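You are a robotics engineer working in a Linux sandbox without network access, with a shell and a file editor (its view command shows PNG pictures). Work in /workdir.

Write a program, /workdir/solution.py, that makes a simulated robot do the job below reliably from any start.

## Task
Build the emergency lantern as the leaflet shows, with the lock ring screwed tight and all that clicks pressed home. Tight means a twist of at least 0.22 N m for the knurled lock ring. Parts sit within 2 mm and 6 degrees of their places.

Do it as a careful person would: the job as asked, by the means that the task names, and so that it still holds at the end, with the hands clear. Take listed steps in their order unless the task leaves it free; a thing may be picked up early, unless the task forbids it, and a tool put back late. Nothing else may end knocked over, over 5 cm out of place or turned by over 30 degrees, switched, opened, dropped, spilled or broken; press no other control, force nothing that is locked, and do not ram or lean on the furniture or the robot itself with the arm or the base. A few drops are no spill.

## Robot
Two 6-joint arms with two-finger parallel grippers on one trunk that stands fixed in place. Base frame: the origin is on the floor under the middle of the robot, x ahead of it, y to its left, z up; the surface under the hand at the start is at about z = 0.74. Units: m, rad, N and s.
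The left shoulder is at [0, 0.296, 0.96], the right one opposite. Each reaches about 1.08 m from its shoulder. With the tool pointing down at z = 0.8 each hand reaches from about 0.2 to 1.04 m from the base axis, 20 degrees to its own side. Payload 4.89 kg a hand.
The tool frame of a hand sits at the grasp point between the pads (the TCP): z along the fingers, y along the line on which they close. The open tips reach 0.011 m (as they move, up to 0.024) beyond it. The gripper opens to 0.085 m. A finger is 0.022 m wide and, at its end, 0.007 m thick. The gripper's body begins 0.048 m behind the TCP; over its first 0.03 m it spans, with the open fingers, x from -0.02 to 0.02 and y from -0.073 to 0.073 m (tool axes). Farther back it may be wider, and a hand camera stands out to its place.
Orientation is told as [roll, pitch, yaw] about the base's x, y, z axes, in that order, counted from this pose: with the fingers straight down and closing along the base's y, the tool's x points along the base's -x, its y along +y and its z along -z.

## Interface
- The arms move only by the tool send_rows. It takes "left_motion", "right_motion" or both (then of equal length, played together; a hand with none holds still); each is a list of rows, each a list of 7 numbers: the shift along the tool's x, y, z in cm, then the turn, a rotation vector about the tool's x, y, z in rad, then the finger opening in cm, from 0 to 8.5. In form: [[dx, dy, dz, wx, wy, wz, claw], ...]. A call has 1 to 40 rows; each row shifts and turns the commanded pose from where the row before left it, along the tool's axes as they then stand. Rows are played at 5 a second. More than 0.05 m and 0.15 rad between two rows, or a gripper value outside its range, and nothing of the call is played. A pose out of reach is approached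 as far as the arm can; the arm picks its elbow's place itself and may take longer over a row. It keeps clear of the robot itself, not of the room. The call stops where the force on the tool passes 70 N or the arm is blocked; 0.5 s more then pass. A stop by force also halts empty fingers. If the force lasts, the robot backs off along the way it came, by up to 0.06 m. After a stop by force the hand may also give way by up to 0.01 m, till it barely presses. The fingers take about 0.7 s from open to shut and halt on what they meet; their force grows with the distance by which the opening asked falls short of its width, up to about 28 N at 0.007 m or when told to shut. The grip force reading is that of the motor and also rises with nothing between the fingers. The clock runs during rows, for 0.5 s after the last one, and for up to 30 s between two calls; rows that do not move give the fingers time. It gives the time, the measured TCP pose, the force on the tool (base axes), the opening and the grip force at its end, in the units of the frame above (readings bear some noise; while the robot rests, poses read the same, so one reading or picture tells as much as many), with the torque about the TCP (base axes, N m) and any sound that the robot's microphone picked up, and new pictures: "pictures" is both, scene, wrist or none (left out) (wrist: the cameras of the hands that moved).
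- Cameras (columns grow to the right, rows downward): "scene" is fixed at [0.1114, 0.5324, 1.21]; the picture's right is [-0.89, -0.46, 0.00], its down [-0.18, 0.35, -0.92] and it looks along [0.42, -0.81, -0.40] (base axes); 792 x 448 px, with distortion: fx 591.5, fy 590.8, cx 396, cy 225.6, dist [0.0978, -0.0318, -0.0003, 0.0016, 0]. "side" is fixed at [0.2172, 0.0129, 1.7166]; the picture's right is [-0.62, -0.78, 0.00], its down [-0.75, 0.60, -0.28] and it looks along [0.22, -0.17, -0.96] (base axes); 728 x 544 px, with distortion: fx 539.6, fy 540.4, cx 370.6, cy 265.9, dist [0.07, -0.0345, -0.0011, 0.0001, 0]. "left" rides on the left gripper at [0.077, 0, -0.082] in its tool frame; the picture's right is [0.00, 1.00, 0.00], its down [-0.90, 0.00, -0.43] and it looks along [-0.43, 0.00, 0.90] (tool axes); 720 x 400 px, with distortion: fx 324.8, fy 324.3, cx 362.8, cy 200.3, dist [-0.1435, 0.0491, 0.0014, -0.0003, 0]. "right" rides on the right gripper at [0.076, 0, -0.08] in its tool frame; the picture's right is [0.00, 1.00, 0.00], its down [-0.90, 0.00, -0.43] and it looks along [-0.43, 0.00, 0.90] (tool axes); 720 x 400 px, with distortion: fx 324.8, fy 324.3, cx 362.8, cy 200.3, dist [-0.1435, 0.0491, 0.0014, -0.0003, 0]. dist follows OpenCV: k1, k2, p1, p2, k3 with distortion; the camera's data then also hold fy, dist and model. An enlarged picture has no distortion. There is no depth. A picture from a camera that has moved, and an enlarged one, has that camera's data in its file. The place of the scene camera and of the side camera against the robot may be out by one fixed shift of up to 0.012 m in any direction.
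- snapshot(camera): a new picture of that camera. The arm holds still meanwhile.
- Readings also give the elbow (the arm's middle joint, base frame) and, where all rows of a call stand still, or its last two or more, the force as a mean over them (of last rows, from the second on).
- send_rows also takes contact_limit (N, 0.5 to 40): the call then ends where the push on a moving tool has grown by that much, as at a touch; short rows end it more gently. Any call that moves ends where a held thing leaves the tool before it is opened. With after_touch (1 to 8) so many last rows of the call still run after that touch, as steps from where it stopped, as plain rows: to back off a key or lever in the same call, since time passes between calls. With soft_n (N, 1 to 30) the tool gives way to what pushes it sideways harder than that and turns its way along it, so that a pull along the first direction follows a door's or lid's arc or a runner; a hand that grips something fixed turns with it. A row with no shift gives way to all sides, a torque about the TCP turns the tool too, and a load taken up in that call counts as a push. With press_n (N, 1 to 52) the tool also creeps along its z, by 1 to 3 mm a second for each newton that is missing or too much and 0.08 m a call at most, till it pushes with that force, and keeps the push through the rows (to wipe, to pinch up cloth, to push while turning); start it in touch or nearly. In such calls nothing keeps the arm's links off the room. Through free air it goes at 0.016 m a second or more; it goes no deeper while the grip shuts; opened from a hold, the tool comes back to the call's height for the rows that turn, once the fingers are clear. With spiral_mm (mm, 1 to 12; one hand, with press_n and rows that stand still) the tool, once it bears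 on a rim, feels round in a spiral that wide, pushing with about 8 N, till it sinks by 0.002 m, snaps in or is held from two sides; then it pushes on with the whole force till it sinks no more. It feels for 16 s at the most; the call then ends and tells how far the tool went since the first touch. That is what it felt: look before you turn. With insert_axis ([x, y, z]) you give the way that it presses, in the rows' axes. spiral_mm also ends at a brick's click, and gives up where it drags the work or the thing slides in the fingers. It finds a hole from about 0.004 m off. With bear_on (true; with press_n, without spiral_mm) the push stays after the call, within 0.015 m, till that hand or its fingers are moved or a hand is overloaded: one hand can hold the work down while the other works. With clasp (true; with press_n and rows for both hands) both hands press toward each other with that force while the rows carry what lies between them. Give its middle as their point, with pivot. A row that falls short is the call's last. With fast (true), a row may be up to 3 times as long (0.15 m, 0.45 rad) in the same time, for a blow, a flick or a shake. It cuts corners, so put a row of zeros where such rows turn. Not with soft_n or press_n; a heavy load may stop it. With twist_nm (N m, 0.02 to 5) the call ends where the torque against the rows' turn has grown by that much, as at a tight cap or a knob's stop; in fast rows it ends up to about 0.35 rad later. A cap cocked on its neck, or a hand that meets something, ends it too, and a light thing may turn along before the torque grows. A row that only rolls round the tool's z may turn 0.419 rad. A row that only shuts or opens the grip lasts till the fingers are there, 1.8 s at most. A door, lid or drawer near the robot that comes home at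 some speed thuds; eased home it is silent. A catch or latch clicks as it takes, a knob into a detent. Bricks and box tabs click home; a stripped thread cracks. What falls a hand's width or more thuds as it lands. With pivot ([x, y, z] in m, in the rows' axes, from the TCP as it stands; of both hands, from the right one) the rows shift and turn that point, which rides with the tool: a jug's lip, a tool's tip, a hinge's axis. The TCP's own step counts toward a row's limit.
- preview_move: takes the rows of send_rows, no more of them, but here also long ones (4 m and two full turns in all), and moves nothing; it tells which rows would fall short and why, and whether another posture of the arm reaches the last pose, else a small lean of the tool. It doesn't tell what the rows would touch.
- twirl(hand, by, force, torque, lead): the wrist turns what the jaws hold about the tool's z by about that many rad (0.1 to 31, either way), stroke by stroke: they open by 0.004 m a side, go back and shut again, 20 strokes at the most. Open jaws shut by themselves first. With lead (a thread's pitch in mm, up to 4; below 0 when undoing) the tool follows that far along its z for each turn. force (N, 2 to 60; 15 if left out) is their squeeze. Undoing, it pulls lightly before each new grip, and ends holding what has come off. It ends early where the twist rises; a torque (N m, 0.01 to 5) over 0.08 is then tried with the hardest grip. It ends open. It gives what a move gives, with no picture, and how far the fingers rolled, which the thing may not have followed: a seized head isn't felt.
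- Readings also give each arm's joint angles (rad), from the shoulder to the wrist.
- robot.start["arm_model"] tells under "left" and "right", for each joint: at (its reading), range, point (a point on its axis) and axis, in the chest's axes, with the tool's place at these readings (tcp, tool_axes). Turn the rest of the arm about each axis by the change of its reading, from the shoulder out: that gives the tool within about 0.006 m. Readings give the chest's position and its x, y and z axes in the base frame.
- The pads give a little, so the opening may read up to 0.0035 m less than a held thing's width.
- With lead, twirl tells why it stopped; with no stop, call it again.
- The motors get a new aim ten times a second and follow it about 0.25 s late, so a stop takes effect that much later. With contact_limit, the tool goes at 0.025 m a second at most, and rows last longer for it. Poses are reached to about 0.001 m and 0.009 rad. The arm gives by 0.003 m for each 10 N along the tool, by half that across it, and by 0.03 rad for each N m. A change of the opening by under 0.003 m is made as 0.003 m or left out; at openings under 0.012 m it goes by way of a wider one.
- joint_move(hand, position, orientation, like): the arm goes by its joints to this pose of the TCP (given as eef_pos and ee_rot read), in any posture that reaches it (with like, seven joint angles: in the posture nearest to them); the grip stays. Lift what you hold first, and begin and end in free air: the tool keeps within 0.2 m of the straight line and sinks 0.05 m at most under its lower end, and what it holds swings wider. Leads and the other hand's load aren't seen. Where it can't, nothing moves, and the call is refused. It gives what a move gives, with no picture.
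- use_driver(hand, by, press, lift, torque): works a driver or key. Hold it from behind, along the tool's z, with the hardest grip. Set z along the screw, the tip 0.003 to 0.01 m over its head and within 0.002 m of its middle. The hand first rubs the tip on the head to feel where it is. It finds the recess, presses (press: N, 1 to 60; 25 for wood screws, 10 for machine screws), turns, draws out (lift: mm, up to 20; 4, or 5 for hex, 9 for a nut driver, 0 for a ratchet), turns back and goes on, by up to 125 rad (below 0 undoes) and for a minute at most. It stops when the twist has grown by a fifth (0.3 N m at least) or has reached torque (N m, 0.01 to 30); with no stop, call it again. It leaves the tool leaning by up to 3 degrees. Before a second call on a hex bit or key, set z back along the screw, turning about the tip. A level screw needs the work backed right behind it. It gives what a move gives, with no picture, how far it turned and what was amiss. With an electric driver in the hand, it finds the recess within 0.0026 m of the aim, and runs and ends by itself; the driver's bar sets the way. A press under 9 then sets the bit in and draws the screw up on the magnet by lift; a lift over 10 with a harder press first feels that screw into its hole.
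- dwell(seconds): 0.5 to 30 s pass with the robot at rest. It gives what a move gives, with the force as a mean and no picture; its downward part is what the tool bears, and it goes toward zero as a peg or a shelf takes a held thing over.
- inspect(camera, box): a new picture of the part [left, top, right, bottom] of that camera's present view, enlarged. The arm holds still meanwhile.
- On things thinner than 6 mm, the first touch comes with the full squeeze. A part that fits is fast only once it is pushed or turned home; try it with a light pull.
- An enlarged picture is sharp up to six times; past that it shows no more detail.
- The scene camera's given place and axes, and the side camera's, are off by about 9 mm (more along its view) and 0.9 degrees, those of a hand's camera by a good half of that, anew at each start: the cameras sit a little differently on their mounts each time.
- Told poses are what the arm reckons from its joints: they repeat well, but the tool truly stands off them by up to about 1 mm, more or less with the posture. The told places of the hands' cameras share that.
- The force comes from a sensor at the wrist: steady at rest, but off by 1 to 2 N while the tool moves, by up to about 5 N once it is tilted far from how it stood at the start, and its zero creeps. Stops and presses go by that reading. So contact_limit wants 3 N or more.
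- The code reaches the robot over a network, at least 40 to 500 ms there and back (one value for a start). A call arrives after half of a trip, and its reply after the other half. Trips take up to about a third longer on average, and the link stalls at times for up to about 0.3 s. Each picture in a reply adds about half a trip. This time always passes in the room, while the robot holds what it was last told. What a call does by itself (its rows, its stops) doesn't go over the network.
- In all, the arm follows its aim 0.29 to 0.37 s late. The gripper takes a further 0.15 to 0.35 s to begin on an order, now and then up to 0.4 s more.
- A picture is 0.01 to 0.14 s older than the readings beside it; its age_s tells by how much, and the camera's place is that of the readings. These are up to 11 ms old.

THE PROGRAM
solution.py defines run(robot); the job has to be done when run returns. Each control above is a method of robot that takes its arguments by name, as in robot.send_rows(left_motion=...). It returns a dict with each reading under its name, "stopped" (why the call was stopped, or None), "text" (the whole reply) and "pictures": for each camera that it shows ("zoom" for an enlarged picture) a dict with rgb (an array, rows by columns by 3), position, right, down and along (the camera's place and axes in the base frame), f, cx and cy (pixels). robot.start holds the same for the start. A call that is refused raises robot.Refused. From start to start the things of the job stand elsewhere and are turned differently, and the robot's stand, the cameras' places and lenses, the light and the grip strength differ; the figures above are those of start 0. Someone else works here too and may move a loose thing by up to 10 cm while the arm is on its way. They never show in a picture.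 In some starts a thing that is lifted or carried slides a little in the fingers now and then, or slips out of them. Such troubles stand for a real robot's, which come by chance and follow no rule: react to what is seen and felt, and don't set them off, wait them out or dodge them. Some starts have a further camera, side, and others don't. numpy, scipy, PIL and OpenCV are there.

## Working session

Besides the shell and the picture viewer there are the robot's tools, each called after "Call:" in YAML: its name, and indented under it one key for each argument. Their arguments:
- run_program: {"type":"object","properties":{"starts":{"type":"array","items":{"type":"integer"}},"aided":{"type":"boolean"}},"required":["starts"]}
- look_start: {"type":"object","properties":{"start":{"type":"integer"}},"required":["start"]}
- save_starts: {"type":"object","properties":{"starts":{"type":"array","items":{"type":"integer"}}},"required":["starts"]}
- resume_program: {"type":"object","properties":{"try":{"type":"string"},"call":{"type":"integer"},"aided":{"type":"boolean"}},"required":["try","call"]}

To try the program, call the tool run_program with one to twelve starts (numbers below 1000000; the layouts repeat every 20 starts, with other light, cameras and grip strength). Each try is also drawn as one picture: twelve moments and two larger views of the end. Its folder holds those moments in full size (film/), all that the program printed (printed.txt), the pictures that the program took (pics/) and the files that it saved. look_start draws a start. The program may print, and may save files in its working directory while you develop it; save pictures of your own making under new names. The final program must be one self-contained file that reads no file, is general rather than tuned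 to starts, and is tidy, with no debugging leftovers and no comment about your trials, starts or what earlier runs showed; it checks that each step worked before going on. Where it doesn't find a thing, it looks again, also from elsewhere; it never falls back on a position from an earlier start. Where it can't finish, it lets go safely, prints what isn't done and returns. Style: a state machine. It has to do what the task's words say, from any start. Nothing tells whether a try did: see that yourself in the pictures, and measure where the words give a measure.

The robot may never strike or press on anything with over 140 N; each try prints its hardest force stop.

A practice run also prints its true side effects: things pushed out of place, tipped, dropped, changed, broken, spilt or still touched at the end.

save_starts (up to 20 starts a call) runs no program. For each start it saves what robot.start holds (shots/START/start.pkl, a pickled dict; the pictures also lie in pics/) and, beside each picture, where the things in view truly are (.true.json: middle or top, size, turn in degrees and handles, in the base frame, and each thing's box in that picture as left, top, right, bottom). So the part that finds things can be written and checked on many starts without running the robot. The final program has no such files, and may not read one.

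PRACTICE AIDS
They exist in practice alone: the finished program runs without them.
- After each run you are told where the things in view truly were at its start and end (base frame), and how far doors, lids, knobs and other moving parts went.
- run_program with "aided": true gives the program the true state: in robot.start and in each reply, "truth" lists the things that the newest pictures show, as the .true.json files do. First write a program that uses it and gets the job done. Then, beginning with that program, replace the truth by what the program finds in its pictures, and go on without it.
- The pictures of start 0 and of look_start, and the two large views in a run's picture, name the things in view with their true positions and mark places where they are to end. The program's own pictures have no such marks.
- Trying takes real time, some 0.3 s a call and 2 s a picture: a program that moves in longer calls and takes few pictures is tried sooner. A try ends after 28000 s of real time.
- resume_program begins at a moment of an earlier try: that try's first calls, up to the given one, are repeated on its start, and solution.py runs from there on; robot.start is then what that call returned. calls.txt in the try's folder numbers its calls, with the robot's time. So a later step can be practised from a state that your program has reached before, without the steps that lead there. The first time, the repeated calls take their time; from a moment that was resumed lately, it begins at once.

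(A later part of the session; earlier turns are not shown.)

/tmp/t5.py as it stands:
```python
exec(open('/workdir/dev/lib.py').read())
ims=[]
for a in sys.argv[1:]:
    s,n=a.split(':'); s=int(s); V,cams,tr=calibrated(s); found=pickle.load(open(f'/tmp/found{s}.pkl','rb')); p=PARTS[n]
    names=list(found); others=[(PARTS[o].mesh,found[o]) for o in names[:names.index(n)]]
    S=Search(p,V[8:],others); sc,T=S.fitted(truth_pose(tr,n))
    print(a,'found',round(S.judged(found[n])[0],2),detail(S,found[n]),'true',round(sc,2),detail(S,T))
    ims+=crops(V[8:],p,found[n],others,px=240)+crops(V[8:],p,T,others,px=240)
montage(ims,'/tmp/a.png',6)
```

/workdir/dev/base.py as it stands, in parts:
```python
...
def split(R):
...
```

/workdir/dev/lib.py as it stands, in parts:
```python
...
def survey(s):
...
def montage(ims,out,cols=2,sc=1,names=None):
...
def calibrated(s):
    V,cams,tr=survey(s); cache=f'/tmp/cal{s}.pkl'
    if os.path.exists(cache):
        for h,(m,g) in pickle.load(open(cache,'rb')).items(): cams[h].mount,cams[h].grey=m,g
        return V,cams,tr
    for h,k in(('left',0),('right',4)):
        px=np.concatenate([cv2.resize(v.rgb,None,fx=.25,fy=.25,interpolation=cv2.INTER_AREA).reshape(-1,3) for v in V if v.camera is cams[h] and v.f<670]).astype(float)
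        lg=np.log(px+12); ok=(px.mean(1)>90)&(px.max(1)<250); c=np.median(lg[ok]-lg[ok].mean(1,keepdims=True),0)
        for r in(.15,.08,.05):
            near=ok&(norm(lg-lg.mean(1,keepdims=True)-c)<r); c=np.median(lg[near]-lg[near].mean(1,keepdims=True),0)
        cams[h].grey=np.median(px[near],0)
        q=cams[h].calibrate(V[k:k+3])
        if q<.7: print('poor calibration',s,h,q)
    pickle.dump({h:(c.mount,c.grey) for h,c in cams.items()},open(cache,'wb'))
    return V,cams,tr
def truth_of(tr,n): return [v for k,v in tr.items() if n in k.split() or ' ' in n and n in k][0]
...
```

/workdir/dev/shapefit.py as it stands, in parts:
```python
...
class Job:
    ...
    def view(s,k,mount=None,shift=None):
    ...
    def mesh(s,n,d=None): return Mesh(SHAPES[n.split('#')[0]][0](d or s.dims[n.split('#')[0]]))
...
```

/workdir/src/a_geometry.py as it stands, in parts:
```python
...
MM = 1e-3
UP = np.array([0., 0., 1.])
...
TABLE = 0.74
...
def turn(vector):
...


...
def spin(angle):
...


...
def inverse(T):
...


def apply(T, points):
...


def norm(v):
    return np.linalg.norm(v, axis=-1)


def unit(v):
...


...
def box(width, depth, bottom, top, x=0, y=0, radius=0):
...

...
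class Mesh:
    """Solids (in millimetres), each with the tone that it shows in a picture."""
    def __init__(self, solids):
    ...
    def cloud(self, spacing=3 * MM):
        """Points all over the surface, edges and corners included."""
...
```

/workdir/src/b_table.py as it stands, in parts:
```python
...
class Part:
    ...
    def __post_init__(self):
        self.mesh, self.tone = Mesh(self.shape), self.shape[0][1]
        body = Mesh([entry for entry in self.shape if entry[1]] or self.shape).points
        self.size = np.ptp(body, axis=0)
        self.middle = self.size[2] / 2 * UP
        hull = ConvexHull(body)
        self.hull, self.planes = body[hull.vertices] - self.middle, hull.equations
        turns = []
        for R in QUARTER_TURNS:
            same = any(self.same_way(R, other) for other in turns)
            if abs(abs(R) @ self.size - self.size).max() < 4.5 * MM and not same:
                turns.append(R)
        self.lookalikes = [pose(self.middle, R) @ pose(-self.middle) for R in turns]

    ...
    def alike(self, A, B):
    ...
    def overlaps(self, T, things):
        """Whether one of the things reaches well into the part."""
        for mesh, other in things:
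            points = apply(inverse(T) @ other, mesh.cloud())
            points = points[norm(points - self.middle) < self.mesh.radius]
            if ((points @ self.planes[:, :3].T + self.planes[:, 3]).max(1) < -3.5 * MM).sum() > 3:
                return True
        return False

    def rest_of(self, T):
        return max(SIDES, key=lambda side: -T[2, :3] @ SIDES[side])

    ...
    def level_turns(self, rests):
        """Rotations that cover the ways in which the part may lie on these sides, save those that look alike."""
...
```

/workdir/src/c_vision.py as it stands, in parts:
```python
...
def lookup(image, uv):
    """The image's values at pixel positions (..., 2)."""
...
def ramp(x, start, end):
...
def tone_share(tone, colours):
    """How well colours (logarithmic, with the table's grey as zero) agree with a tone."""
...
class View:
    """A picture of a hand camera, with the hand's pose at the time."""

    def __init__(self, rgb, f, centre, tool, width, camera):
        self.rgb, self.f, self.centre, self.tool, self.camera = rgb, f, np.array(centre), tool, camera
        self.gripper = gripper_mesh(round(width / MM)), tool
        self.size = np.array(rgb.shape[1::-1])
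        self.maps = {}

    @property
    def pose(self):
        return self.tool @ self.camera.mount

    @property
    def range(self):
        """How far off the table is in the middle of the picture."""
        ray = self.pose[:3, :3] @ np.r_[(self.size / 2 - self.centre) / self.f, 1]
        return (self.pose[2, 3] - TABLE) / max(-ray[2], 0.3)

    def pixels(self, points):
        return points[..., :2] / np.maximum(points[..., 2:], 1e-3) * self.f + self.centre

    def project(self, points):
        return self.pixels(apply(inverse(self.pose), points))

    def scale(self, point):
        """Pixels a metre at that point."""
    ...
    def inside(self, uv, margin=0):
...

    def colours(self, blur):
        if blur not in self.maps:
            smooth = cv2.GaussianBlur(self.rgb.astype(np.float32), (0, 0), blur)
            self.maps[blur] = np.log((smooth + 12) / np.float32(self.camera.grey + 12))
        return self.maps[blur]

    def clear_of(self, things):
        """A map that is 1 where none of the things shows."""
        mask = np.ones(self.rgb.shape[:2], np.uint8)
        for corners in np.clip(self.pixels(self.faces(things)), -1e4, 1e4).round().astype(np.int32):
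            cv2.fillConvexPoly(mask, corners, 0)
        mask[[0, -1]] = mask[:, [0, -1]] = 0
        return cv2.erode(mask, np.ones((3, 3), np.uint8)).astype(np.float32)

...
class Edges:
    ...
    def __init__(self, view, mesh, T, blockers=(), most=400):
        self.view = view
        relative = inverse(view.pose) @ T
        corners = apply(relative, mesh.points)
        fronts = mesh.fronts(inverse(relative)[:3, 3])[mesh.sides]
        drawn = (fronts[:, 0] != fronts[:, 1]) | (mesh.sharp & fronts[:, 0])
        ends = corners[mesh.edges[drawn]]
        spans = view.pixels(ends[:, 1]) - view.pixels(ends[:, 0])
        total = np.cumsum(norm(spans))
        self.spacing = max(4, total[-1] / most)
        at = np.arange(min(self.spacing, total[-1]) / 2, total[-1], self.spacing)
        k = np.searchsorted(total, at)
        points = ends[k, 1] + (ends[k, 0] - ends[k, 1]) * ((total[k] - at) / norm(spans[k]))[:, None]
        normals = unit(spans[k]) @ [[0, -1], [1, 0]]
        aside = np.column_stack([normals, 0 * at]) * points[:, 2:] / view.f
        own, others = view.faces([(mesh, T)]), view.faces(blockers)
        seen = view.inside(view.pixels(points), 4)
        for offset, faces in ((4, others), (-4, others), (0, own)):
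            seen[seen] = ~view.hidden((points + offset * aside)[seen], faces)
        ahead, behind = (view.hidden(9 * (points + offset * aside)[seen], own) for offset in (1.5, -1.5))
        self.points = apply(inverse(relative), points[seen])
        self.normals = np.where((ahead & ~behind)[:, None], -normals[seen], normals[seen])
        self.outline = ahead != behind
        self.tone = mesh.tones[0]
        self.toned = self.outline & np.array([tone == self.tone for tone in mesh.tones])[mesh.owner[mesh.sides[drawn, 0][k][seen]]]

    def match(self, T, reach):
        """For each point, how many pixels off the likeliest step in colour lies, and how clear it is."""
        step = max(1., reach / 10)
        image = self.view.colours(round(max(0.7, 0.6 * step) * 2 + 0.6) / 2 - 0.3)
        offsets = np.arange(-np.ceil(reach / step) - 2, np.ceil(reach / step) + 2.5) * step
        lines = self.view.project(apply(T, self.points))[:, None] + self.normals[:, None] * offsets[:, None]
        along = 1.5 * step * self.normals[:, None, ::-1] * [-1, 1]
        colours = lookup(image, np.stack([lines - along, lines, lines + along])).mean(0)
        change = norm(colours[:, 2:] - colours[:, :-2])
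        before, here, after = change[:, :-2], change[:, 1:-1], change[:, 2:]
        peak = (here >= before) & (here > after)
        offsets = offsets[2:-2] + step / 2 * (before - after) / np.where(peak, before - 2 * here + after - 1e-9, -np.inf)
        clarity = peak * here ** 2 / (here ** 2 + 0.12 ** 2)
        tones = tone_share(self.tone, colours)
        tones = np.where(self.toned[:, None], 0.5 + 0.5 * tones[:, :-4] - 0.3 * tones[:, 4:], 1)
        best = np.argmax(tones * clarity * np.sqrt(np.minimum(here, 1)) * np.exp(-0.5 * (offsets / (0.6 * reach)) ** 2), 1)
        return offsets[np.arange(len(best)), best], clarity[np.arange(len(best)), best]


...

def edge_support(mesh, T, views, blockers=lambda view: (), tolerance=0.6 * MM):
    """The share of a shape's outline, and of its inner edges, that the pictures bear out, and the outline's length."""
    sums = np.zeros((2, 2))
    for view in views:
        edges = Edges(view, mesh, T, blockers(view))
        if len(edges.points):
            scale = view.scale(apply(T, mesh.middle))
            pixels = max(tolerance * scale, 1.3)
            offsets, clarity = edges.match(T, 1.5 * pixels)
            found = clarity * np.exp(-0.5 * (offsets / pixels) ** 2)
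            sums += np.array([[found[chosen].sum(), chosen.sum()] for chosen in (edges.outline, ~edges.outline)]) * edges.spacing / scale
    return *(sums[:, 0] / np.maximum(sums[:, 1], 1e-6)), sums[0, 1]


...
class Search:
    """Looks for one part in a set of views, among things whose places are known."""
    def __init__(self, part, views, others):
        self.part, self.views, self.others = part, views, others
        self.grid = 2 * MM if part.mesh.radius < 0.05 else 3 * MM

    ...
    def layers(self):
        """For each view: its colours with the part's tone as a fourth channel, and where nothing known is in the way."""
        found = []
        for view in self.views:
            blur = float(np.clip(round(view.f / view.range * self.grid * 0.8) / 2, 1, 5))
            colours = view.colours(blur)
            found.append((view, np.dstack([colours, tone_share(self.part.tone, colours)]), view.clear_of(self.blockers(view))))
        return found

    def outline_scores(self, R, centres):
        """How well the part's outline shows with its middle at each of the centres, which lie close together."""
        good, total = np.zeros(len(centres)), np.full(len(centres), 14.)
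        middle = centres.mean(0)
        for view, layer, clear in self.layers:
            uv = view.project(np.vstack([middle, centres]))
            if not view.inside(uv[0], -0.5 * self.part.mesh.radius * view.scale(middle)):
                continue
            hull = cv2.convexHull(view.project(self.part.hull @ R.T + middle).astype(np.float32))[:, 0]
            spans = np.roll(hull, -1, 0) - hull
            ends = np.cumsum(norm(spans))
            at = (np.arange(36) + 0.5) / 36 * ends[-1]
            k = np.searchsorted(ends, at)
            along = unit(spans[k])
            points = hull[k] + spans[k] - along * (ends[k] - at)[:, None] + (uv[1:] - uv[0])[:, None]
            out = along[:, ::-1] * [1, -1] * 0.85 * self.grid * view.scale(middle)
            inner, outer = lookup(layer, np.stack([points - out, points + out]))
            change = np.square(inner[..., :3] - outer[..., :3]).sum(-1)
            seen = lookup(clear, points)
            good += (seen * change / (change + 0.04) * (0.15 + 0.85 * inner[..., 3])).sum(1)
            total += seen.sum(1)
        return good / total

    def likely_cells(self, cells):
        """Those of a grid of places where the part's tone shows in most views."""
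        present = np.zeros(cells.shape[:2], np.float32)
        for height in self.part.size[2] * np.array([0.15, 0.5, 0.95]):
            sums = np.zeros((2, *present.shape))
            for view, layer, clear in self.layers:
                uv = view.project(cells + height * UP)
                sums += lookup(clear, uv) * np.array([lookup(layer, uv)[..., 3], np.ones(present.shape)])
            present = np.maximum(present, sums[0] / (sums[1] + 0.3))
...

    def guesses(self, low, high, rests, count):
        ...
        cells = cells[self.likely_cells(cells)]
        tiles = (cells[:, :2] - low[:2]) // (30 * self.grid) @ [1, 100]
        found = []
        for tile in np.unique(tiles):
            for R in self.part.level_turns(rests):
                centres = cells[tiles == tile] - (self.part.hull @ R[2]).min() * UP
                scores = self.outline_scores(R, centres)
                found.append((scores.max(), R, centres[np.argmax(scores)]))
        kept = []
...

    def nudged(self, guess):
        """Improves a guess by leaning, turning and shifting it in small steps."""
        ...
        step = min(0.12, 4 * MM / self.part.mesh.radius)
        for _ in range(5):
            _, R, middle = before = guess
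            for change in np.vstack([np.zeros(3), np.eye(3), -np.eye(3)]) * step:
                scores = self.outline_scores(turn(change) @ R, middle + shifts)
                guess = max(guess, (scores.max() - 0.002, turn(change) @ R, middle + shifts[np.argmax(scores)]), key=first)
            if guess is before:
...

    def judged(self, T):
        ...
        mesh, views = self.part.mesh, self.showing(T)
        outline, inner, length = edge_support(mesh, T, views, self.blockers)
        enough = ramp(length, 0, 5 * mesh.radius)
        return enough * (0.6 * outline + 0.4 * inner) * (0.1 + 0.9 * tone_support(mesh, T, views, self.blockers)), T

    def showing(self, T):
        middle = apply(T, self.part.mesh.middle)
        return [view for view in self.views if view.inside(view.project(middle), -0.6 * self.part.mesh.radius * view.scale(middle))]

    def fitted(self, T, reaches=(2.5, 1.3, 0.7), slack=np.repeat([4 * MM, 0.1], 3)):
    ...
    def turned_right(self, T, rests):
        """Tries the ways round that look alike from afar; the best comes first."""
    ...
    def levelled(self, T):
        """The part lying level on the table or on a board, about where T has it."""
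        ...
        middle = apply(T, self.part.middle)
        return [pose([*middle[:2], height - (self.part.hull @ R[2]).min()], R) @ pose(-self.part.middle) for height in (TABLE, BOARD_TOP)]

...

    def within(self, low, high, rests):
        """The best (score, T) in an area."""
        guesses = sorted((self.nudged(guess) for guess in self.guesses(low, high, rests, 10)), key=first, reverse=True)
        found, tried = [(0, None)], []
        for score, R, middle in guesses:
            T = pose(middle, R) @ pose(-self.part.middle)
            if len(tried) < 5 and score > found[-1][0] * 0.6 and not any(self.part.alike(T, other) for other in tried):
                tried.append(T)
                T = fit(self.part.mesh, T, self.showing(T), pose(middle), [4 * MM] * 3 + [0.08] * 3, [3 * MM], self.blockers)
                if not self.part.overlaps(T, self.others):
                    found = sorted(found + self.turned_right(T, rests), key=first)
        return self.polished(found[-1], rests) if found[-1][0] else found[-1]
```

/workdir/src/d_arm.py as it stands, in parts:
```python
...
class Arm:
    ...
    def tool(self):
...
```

```bash
cd /workdir && tail -20 /tmp/bash_jobs.1000/05d36707f6e6/stdout; python - <<'E'
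exec(open('/workdir/dev/lib.py').read())
for s in range(100,120):
    V,cams,tr=survey(s); a,b,c=truth_of(tr,'lamp parts'),truth_of(tr,'body parts'),truth_of(tr,'chassis')
    print(s,a['centre'][:2],a['yaw'],np.round(np.subtract(b['centre'],a['centre'])[:2],3).tolist(),b['yaw'],'chassis',np.round(np.subtract(c['centre'],a['centre'])[:2],3).tolist(),c['yaw'],'shell',np.round(np.subtract(truth_of(tr,'shell')['centre'],a['centre'])[:2],3).tolist())
E
```

```text
100 knob:0.64[BAD e1 t5/0 y169] refl:0.62[BAD e77 t8/0 y-167] 54s
101 60s
102 58s
103 69s
104 diod:0.63[BAD e3 t10/15 y-16] rela:0.59[BAD e16 t2/110 y-0] 55s
105 fuse:0.49[BAD e13 t60/95 y2] 52s
106 52s
107 card:0.46 61s
108 refl:0.31[BAD e223 t33/0 y82] 56s
109 57s
110 jack:0.57[BAD e3 t0/0 y180] 61s
111 57s
112 60s
113 fuse:0.50[BAD e18 t61/90 y80] 60s
114 fuse:0.58[BAD e6 t19/0 y0] 56s
115 48s
116 53s
117 knob:0.74[BAD e1 t7/0 y-99] refl:0.63[BAD e75 t22/0 y-73] 60s
118 batt:0.58[BAD e6 t19/0 y0] 58s
119 rock:0.59[BAD e6 t0/0 y4] 51s
100 [0.505, -0.407] -90.0 [0.023, 0.435] -93.0 chassis [0.065, 0.206] -88.0 shell [0.123, 0.477]
101 [0.605, -0.357] -90.0 [0.001, 0.433] -94.0 chassis [0.004, 0.184] 168.0 shell [0.09, 0.404]
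102 [0.655, -0.457] -90.0 [0.007, 0.441] -90.0 chassis [0.064, 0.223] -35.0 shell [0.087, 0.409]
103 [0.505, -0.457] -90.0 [0.0, 0.434] -90.0 chassis [0.041, 0.211] -95.0 shell [0.112, 0.377]
104 [0.605, -0.457] -90.0 [-0.002, 0.441] -91.0 chassis [0.049, 0.222] 13.0 shell [0.091, 0.393]
105 [0.505, -0.357] -90.0 [0.0, 0.434] -90.0 chassis [-0.007, 0.218] -45.0 shell [0.1, 0.435]
106 [0.705, -0.357] -90.0 [0.0, 0.434] -90.0 chassis [0.033, 0.202] -23.0 shell [0.08, 0.481]
107 [0.705, -0.357] -90.0 [-0.002, 0.435] -90.0 chassis [0.056, 0.208] -160.0 shell [0.146, 0.476]
108 [0.655, -0.357] -90.0 [0.0, 0.434] -90.0 chassis [0.011, 0.213] -85.0 shell [0.074, 0.4]
109 [0.605, -0.358] -94.0 [-0.005, 0.46] -84.0 chassis [0.055, 0.258] -11.0 shell [0.131, 0.391]
110 [0.605, -0.407] -90.0 [0.002, 0.429] -90.0 chassis [0.01, 0.218] 48.0 shell [0.101, 0.39]
111 [0.605, -0.407] -90.0 [0.0, 0.434] -90.0 chassis [0.05, 0.241] -7.0 shell [0.086, 0.378]
112 [0.805, -0.357] -90.0 [0.0, 0.434] -90.0 chassis [0.003, 0.217] -98.0 shell [0.089, 0.502]
113 [0.555, -0.357] -90.0 [0.0, 0.434] -90.0 chassis [0.056, 0.213] -76.0 shell [0.101, 0.357]
114 [0.559, -0.464] -95.0 [-0.005, 0.439] -89.0 chassis [0.049, 0.215] 92.0 shell [0.124, 0.377]
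115 [0.505, -0.457] -90.0 [-0.008, 0.437] -85.0 chassis [0.062, 0.249] 16.0 shell [0.068, 0.402]
116 [0.705, -0.357] -90.0 [0.0, 0.434] -90.0 chassis [0.056, 0.226] -15.0 shell [0.108, 0.466]
117 [0.655, -0.457] -90.0 [0.0, 0.434] -90.0 chassis [0.008, 0.213] 180.0 shell [0.102, 0.422]
118 [0.805, -0.357] -90.0 [-0.002, 0.455] -77.0 chassis [0.0, 0.21] 6.0 shell [0.073, 0.49]
119 [0.601, -0.363] -91.0 [0.004, 0.44] -90.0 chassis [-0.004, 0.198] -6.0 shell [0.084, 0.44]
```

```bash
cd /workdir && python /tmp/t5.py 100:reflector 108:reflector 104:relay 113:fuse 114:fuse 118:battery 110:jack
```

```text
100:reflector found 0.62 [0.75 0.59 0.13 0.9 ] true 0.49 [0.62 0.41 0.88 0.9 ]
108:reflector found 0.31 [0.39 0.26 0.28 0.9 ] true 0.53 [0.64 0.49 0.95 0.9 ]
104:relay found 0.59 [0.58 0.59 0.7  1.  ] true 0.3 [0.39 0.28 0.66 0.85]
113:fuse found 0.5 [0.7  0.21 0.19 0.99] true 0.24 [0.32 0.38 0.23 0.66]
114:fuse found 0.58 [0.72 0.45 0.2  0.94] true 0.65 [0.69 0.66 0.21 0.96]
118:battery found 0.58 [0.74 0.53 0.47 0.87] true 0.71 [0.77 0.85 0.5  0.88]
110:jack found 0.55 [0.75 0.61 0.54 0.77] true 0.55 [0.78 0.66 0.53 0.72]
```

View /tmp/a.png

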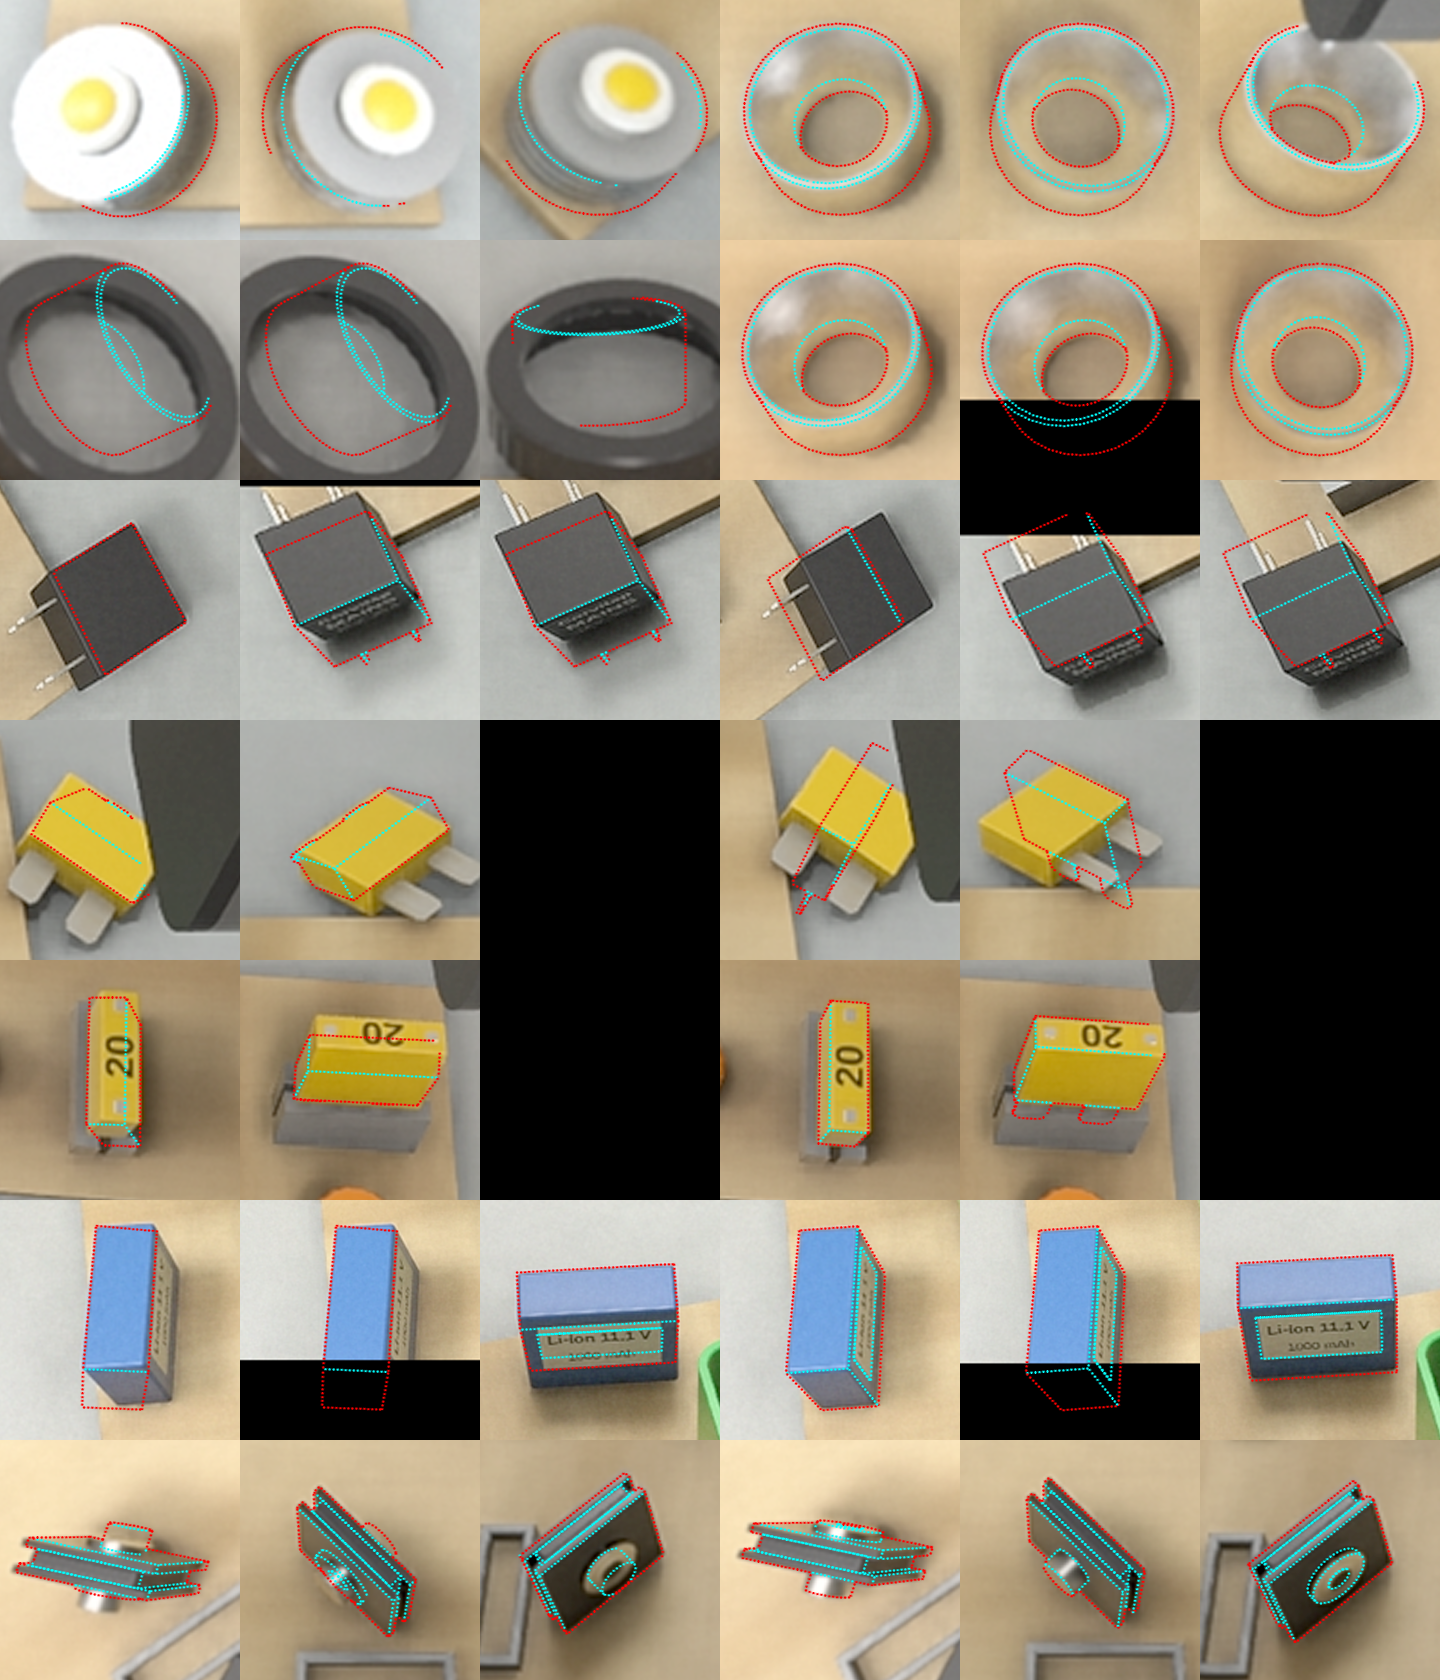

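```bash
cd /workdir && python - <<'E'
p='src/c_vision.py'; s=open(p).read()
s=s.replace("return cv2.erode(mask, np.ones((3, 3), np.uint8))","return cv2.erode(mask, np.ones((7, 7), np.uint8))")
s=s.replace("(0.15 + 0.85 * inner[..., 3])).sum(1)","(0.15 + 0.85 * inner[..., 3]) * (1 - self.part.telling * outer[..., 3])).sum(1)")
s=s.replace("centres = cells[tiles == tile] - (self.part.hull @ R[2]).min() * UP","centres = cells[tiles == tile] + self.part.height_lying(R) * UP")
s=s.replace("height - (self.part.hull @ R[2]).min()]","height + self.part.height_lying(R)]")
s=s.replace('''    def match(self, T, reach):''','''    def spill(self, T, pixels):
        """For each point of the outline, how much the shape's tone still shows just outside it."""
        outside = self.view.project(apply(T, self.points)) + pixels * self.normals
        return self.outline * tone_share(self.tone, lookup(self.view.colours(0.7), outside))

    def match(self, T, reach):''')
s=s.replace("tolerance=0.6 * MM):","tolerance=0.6 * MM, telling=0):")
s=s.replace("            found = clarity * np.exp(-0.5 * (offsets / pixels) ** 2)\n","            found = clarity * np.exp(-0.5 * (offsets / pixels) ** 2) - telling * edges.spill(T, 3 * pixels)\n")
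s=s.replace('''        outline, inner, length = edge_support(mesh, T, views, self.blockers)
        enough = ramp(length, 0, 5 * mesh.radius)
        return enough * (0.6''','''        outline, inner, length = edge_support(mesh, T, views, self.blockers, telling=self.part.telling)
        lowest = apply(T, mesh.points)[:, 2].min()
        likely = ramp(length, 0, 5 * mesh.radius) * ramp(lowest, TABLE - 15 * MM, TABLE - 3 * MM)
        return likely * (0.6''')
old=s[s.index("    def within(self, low, high, rests):"):]
new='''    def within(self, low, high, rests):
        """The best (score, T) in an area."""
        part = self.part
        guesses = sorted(((*self.nudged(guess), guess) for guess in self.guesses(low, high, rests, 10)), key=first, reverse=True)
        best, tried = (0, None), []
        for score, R, middle, (_, level, lying) in guesses:
            leaning, flat = (pose(at, turned) @ pose(-part.middle) for at, turned in ((middle, R), (lying, level)))
            if len(tried) > 4 or score < 0.7 * best[0] or part.overlaps(flat, self.others) or any(part.alike(leaning, T) for T in tried):
                continue
            tried.append(leaning)
            score, T = max((self.fitted(T, (3, 1.5)) for T in (leaning, flat)), key=first)
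            if score > 0.45 * best[0] and not part.overlaps(T, self.others):
                best = max([best] + self.turned_right(T, rests), key=first)
        return best


'''
s=s.replace(old,new)
open(p,'w').write(s)
p='src/b_table.py'; s=open(p).read()
s=s.replace("        body = Mesh(","        self.telling = 0 if self.tone in ('white', 'grey', None) else 0.6  # how far the tone tells it from the table\n        body = Mesh(")
s=s.replace("            points = apply(inverse(T) @ other, mesh.cloud())\n","            points = apply(inverse(T) @ other, np.vstack([mesh.cloud(), *[mesh.middle] * 4 * int(mesh.radius < 0.045)]))\n")
s=s.replace('''    def rest_of(self, T):''','''    def height_lying(self, R):
        """How high its middle is over what it lies on."""
        return -((self.mesh.points - self.middle) @ R[2]).min()

    def rest_of(self, T):''')
open(p,'w').write(s)
E
cat > dev/brief.py <<'E'
import sys,re
for l in sys.stdin: print(l[:3],*re.findall(r'\w+:[\d.]+\[BAD[^]]*\]|poor.*|\w+:NONE|\w+:0\.[0-3]\d(?!\[)',l),l.split()[-1],end=' | ')
E
python -m cProfile -s tottime /tmp/t4.py 100 | head -32 | cut -c1-230
```

```text
100 deck:0.66(4s) shel:0.83(5s) hand:0.50(5s) chas:0.66(7s) batt:0.70 card:0.47 dome:0.70 ring:0.57 knob:0.61 fuse:0.73 diod:0.55 rela:0.58(5s) rock:0.63(5s) jack:0.57(5s) refl:0.49 50s
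         13827542 function calls (13794280 primitive calls) in 50.537 seconds

   Ordered by: internal time

   ncalls  tottime  percall  cumtime  percall filename:lineno(function)
    82588    8.776    0.000    8.776    0.000 {remap}
     8729    8.561    0.001   32.921    0.004 c_vision.py:289(outline_scores)
   584974    8.155    0.000    8.155    0.000 {method 'reduce' of 'numpy.ufunc' objects}
   175470    1.936    0.000    1.936    0.000 c_vision.py:58(pixels)
   342597    1.716    0.000    1.772    0.000 a_geometry.py:64(apply)
     9341    1.443    0.000    3.908    0.000 c_vision.py:94(hidden)
   358156    1.393    0.000    3.017    0.000 a_geometry.py:60(inverse)
   361938    0.784    0.000    1.072    0.000 _twodim_base_impl.py:176(eye)
   188586    0.780    0.000    1.436    0.000 shape_base.py:220(vstack)
    38439    0.685    0.000    0.989    0.000 numeric.py:1219(roll)
     4093    0.680    0.000    2.302    0.001 c_vision.py:148(match)
    82588    0.663    0.000   11.110    0.000 c_vision.py:6(lookup)
   145620    0.648    0.000    1.214    0.000 _linalg.py:2623(norm)
   109621    0.617    0.000    0.944    0.000 c_vision.py:68(inside)
   608094    0.597    0.000    0.597    0.000 {built-in method numpy.asarray}
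    42826    0.596    0.000    0.637    0.000 shape_base.py:380(stack)
     4226    0.589    0.000    1.569    0.000 c_vision.py:85(faces)
   360730    0.576    0.000    1.644    0.000 a_geometry.py:42(pose)
   331450    0.551    0.000    0.551    0.000 c_vision.py:48(pose)
      195    0.418    0.002    0.422    0.002 _shape_base_impl.py:676(dstack)
   188586    0.405    0.000    0.570    0.000 shape_base.py:80(atleast_2d)
    18206    0.370    0.000    0.370    0.000 {method 'nonzero' of 'numpy.ndarray' objects}
     1765    0.280    0.000    5.361    0.003 c_vision.py:117(__init__)
     5458    0.274    0.000    3.406    0.001 c_vision.py:18(tone_share)
    22190    0.272    0.000    0.502    0.000 c_vision.py:14(ramp)
   149548    0.272    0.000    2.188    0.000 c_vision.py:64(scale)
```

```bash
cd /workdir && python - <<'E'
p='src/c_vision.py'; s=open(p).read()
s=s.replace('''    def __init__(self, rgb, f, centre, tool, width, camera):
        self.rgb, self.f, self.centre, self.tool, self.camera = rgb, f, np.array(centre), tool, camera
''','''    def __init__(self, rgb, f, centre, tool, width, camera):
        self.rgb, self.f, self.centre, self.tool, self.camera = rgb, f, np.array(centre), tool, camera
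        self.pose = tool @ camera.mount
        self.from_room = inverse(self.pose)
''').replace('''    @property
    def pose(self):
        return self.tool @ self.camera.mount

''','').replace("inverse(self.pose)\n        self.gripper","INV\n        self.gripper").replace("inverse(self.pose)","self.from_room").replace("INV","inverse(self.pose)").replace("inverse(view.pose)","view.from_room")
s=s.replace("return self.f / max(apply(self.from_room, point)[2], 0.02)","return self.f / max(self.from_room[2, :3] @ point + self.from_room[2, 3], 0.02)")
old=s[s.index("    def outline_scores(self"):s.index("    def likely_cells")]
new='''    def outline_scores(self, R, centres, layers):
        """How well the part's outline shows with its middle at each of the centres, which lie close together."""
        good, total = np.zeros(len(centres)), np.full(len(centres), 12.)
        middle = centres.mean(0)
        for view, layer, clear in layers:
            hull = cv2.convexHull(view.project(self.part.hull @ R.T + middle).astype(np.float32))[:, 0]
            spans = np.vstack([hull[1:], hull[:1]]) - hull
            ends = np.cumsum(norm(spans))
            at = np.arange(0.5, 30, dtype=np.float32) / 30 * ends[-1]
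            k = np.searchsorted(ends, at)
            along = unit(spans[k])
            shifts = np.float32(view.project(centres) - view.project(middle))
            points = (hull[k] + spans[k] - along * (ends[k] - at)[:, None]).ravel() + np.tile(shifts, 30)
            out = np.float32(along[:, ::-1] * [1, -1] * 0.7 * self.grid * view.scale(middle)).ravel()
            inner, outer, seen = (cv2.remap(image, uv.reshape(-1, 30, 2), None, cv2.INTER_NEAREST)
                                  for image, uv in ((layer, points - out), (layer, points + out), (clear, points)))
            change = cv2.transform(np.square(inner - outer), np.array([[1., 1, 1, 0]]))
            good += (seen * change / (change + 0.04) * (0.15 + 0.85 * inner[..., 3]) * (1 - self.part.telling * outer[..., 3])).sum(1)
            total += seen.sum(1)
        return good / total

    def layers_at(self, point):
        return [entry for entry in self.layers if entry[0].shows(point, 0.5 * self.part.mesh.radius)]

'''
s=s.replace(old,new)
s=s.replace('''    def colours(self, blur):''','''    def shows(self, point, radius):
        return self.inside(self.project(point), -radius * self.scale(point))

    def colours(self, blur):''')
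s=s.replace('''            for R in self.part.level_turns(rests):
''','''            layers = self.layers_at(cells[tiles == tile].mean(0) + self.part.middle)
            for R in self.part.level_turns(rests):
''').replace("scores = self.outline_scores(R, centres)","scores = self.outline_scores(R, centres, layers)")
s=s.replace("        for _ in range(5):\n            _, R, middle = before","        layers = self.layers_at(guess[2])\n        for _ in range(4):\n            _, R, middle = before").replace("turn(change) @ R, middle + shifts)\n","turn(change) @ R, middle + shifts, layers)\n")
s=s.replace('''        middle = apply(T, self.part.mesh.middle)
        return [view for view in self.views if view.inside(view.project(middle), -0.6 * self.part.mesh.radius * view.scale(middle))]''','''        return [view for view in self.views if view.shows(apply(T, self.part.middle), 0.6 * self.part.mesh.radius)]''')
s=s.replace("self.grid = 2 * MM if part.mesh.radius < 0.05 else 3 * MM","self.grid = np.clip(0.06 * part.mesh.radius, 2.4 * MM, 8 * MM)").replace("// (30 * self.grid)","// (25 * self.grid)").replace("self.grid * 0.8)","self.grid * 0.7)")
open(p,'w').write(s)
p='src/a_geometry.py'; s=open(p).read()
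s=s.replace("    return np.linalg.norm(v, axis=-1)","    return np.sqrt(np.einsum('...i,...i', v, v))")
open(p,'w').write(s)
p='dev/lib.py'; s=open(p).read()
s=s.replace("        return V,cams,tr\n    for h,k","        return renew(V),cams,tr\n    for h,k").replace("open(cache,'wb'))\n    return V,cams,tr","open(cache,'wb'))\n    return renew(V),cams,tr")
s+='''
def renew(V):
    for v in V: v.pose=v.tool@v.camera.mount; v.from_room=inverse(v.pose); v.maps={}
    return V
'''
open(p,'w').write(s)
E
python /tmp/t4.py $(seq 100 109) > /tmp/o1 & python /tmp/t4.py $(seq 110 119) >/tmp/o2; wait; cat /tmp/o1 /tmp/o2 | python dev/brief.py
```

```text
100 20s | 101 18s | 102 rock:0.41[BAD e2 t3/0 y6] 17s | 103 20s | 104 diod:0.61[BAD e3 t10/15 y162] 17s | 105 chas:0.63[BAD e2 t5/0 y-0] 20s | 106 17s | 107 19s | 108 16s | 109 16s | 110 20s | 111 25s | 112 chas:0.56[BAD e1 t7/0 y-0] 18s | 113 18s | 114 17s | 115 deck:0.64[BAD e2 t8/0 y0] diod:0.55[BAD e4 t12/19 y-147] jack:0.58[BAD e2 t4/0 y1] refl:0.44[BAD e2 t6/12 y5] 17s | 116 16s | 117 16s | 118 batt:0.54[BAD e6 t19/0 y0] 18s | 119 rock:0.44[BAD e1 t2/0 y7] 18s | 
```

```bash
cd /workdir && cat > /tmp/t8.py <<'E'
exec(open('/workdir/dev/lib.py').read())
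BOARD=Part('board',[(box(270,230,0,6),'wood')],2)
acc={}
for s in range(100,120):
    V,cams,tr=calibrated(s); t=time.time(); got=[]; row=[]
    for k in range(2):
        S=Search(BOARD,[V[3],V[7]],[(BOARD.mesh,T) for T in got]); sc,T=S.within(np.array([.4,-.6]),np.array([.95,.25]),('bottom',))
        if T is None: row.append('NONE'); continue
        S=Search(BOARD,V[8:],[]); T=S.levelled(T)[0]; sc2,T=S.fitted(T,(8,4,2,1),[.01,.01,.0005,.001,.001,.05]); got.append(T)
        tt=min((truth_of(tr,n) for n in('lamp parts','body parts')),key=lambda t:abs(t['centre'][1]-T[1,3]))
        row.append(f"{sc:.2f} {sc2:.2f} {((T[:3,3]-tt['centre'])*1000)[:2].round(0)} {(np.degrees(np.arctan2(T[1,0],T[0,0]))-tt['yaw'])%180-90:.1f}")
    print(s,*row,f'{time.time()-t:.1f}s')
    got=sorted([T if T[0,0]>0 else T@spin(np.pi) for T in got],key=lambda T:T[1,3]); pickle.dump(got,open(f'/tmp/boards{s}.pkl','wb'))
E
python /tmp/t8.py
```

```text
100 0.59 0.55 [0. 0.] 0.0 0.28 0.44 [-19.  21.] -89.7 1.1s
101 0.58 0.49 [ 0. -0.] 0.1 0.58 0.53 [0. 0.] 0.1 0.9s
102 0.52 0.46 [1. 0.] 0.1 0.51 0.55 [ 1. -1.] 0.0 1.1s
103 0.55 0.50 [-1. -0.] 0.0 0.37 0.53 [ 0. -0.] -0.1 1.0s
104 0.61 0.59 [0. 1.] 0.1 0.40 0.31 [47.  0.] 0.5 0.8s
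105 0.60 0.58 [0. 0.] -0.1 0.57 0.49 [-1. -0.] -0.0 1.0s
106 0.59 0.59 [-0. -0.] -0.2 0.51 0.52 [-0.  0.] 0.1 1.1s
107 0.44 0.29 [-2.  2.] -0.1 0.35 0.45 [ 0. -1.] -0.0 1.2s
108 0.57 0.47 [ 0. -0.] 0.0 0.48 0.52 [0. 0.] -0.0 0.9s
109 0.54 0.47 [-2. -1.] -0.1 0.40 0.42 [0. 0.] -0.0 0.9s
110 0.58 0.63 [0. 0.] -0.0 0.28 0.31 [-107.   -0.] -0.0 1.0s
111 0.62 0.58 [-0. -0.] -0.0 0.56 0.48 [-0. -0.] 0.0 0.9s
112 0.53 0.56 [0. 0.] -0.0 0.51 0.46 [0. 0.] 0.0 0.8s
113 0.64 0.64 [-0.  0.] -0.2 0.22 0.32 [-90.  -0.] 0.0 1.0s
114 0.55 0.48 [-0. -1.] 0.5 0.38 0.47 [-34.  -0.] 0.1 0.9s
115 0.62 0.59 [-0.  1.] 0.4 0.60 0.55 [0. 0.] -0.0 0.9s
116 0.50 0.65 [-1.  0.] 0.1 0.42 0.51 [ 0. -1.] 0.0 1.1s
117 0.60 0.51 [-0. -0.] -0.1 0.41 0.62 [1. 1.] 0.0 1.0s
118 0.54 0.53 [-0. -0.] -0.2 0.52 0.53 [0. 0.] 0.0 0.8s
119 0.56 0.48 [-0. -0.] -0.3 0.53 0.58 [0. 1.] -0.1 1.0s
```

```bash
cd /workdir && cat > /tmp/t9.py <<'E'
exec(open('/workdir/dev/lib.py').read())
def grey_of(rgb):
    colours=np.log(cv2.resize(rgb,None,fx=.2,fy=.2,interpolation=cv2.INTER_AREA).reshape(-1,3)+12.)
    colours=colours[colours.min(1)>np.percentile(colours.min(1),45)]
    blue=colours[:,2]-colours[:,0]
    return np.exp(np.median(colours[(blue>np.percentile(blue,60))&(blue<np.percentile(blue,95))],0))-12
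ims=[]
for s in range(100,120):
    V,cams,tr=calibrated(s); B=np.array(truth_of(tr,'lamp parts')['centre']); row=[]
    for k in(3,7):
        v=V[k]; P=B+np.random.uniform(-1,1,(200,3))*[.07,.06,0]+[-.1,.217,-.01]; uv=v.project(P); g=np.median(lookup(v.rgb,uv[v.inside(uv)]),0); e=grey_of(v.rgb)
        f=lambda c:np.array([np.log((c[1]+12)/(g[1]+12)),np.log((c[0]+12)/(c[1]+12)*(g[1]+12)/(g[0]+12)),np.log((c[1]+12)/(c[2]+12)*(g[2]+12)/(g[1]+12))]).round(2)
        row+=[f(v.camera.grey),f(e)]; v.camera.grey=e; v.maps={}
        if s in(100,110,113): ims+=[v.rgb[:,:,::-1].copy(),cv2.cvtColor(np.uint8(255*tone_share('wood',v.colours(1.5))),8)]
    if s%2==0 or s==113: print(s,*row)
montage(ims,'/tmp/a.png',4,.5)
E
python /tmp/t9.py
```

```text
100 [ 0.1 -0.  -0. ] [ 0.17  0.   -0.01] [ 0.   -0.01  0.01] [ 0.03 -0.    0.  ]
102 [-0.03  0.   -0.  ] [ 0.14  0.   -0.01] [-0.12  0.   -0.  ] [-0.01  0.    0.  ]
104 [ 0.05 -0.   -0.  ] [ 0.19  0.   -0.01] [-0.1 -0.   0. ] [-0. -0. -0.]
106 [ 0.01 -0.    0.01] [ 0.12 -0.   -0.01] [-0.14 -0.    0.  ] [-0.07  0.02  0.02]
108 [ 0.03 -0.    0.  ] [ 0.13 -0.   -0.01] [-0.16  0.    0.  ] [-0.05  0.   -0.  ]
110 [-0.06 -0.   -0.  ] [ 0.17 -0.   -0.01] [-0.08 -0.   -0.  ] [-0.   -0.01  0.  ]
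112 [ 0.08 -0.   -0.  ] [ 0.15  0.   -0.01] [-0.05 -0.    0.  ] [-0.04  0.02  0.03]
113 [-0.05  0.    0.  ] [0.11 0.   0.  ] [-0.21  0.    0.  ] [-0.03 -0.   -0.  ]
114 [ 0.03  0.   -0.  ] [ 0.18  0.   -0.  ] [-0.09  0.   -0.  ] [ 0.06  0.   -0.  ]
116 [ 0. -0. -0.] [ 0.12  0.   -0.01] [-0.05 -0.    0.01] [-0.07  0.02  0.03]
118 [-0.05 -0.   -0.  ] [ 0.14  0.   -0.01] [-0.07 -0.01  0.  ] [-0.04  0.02  0.03]
```

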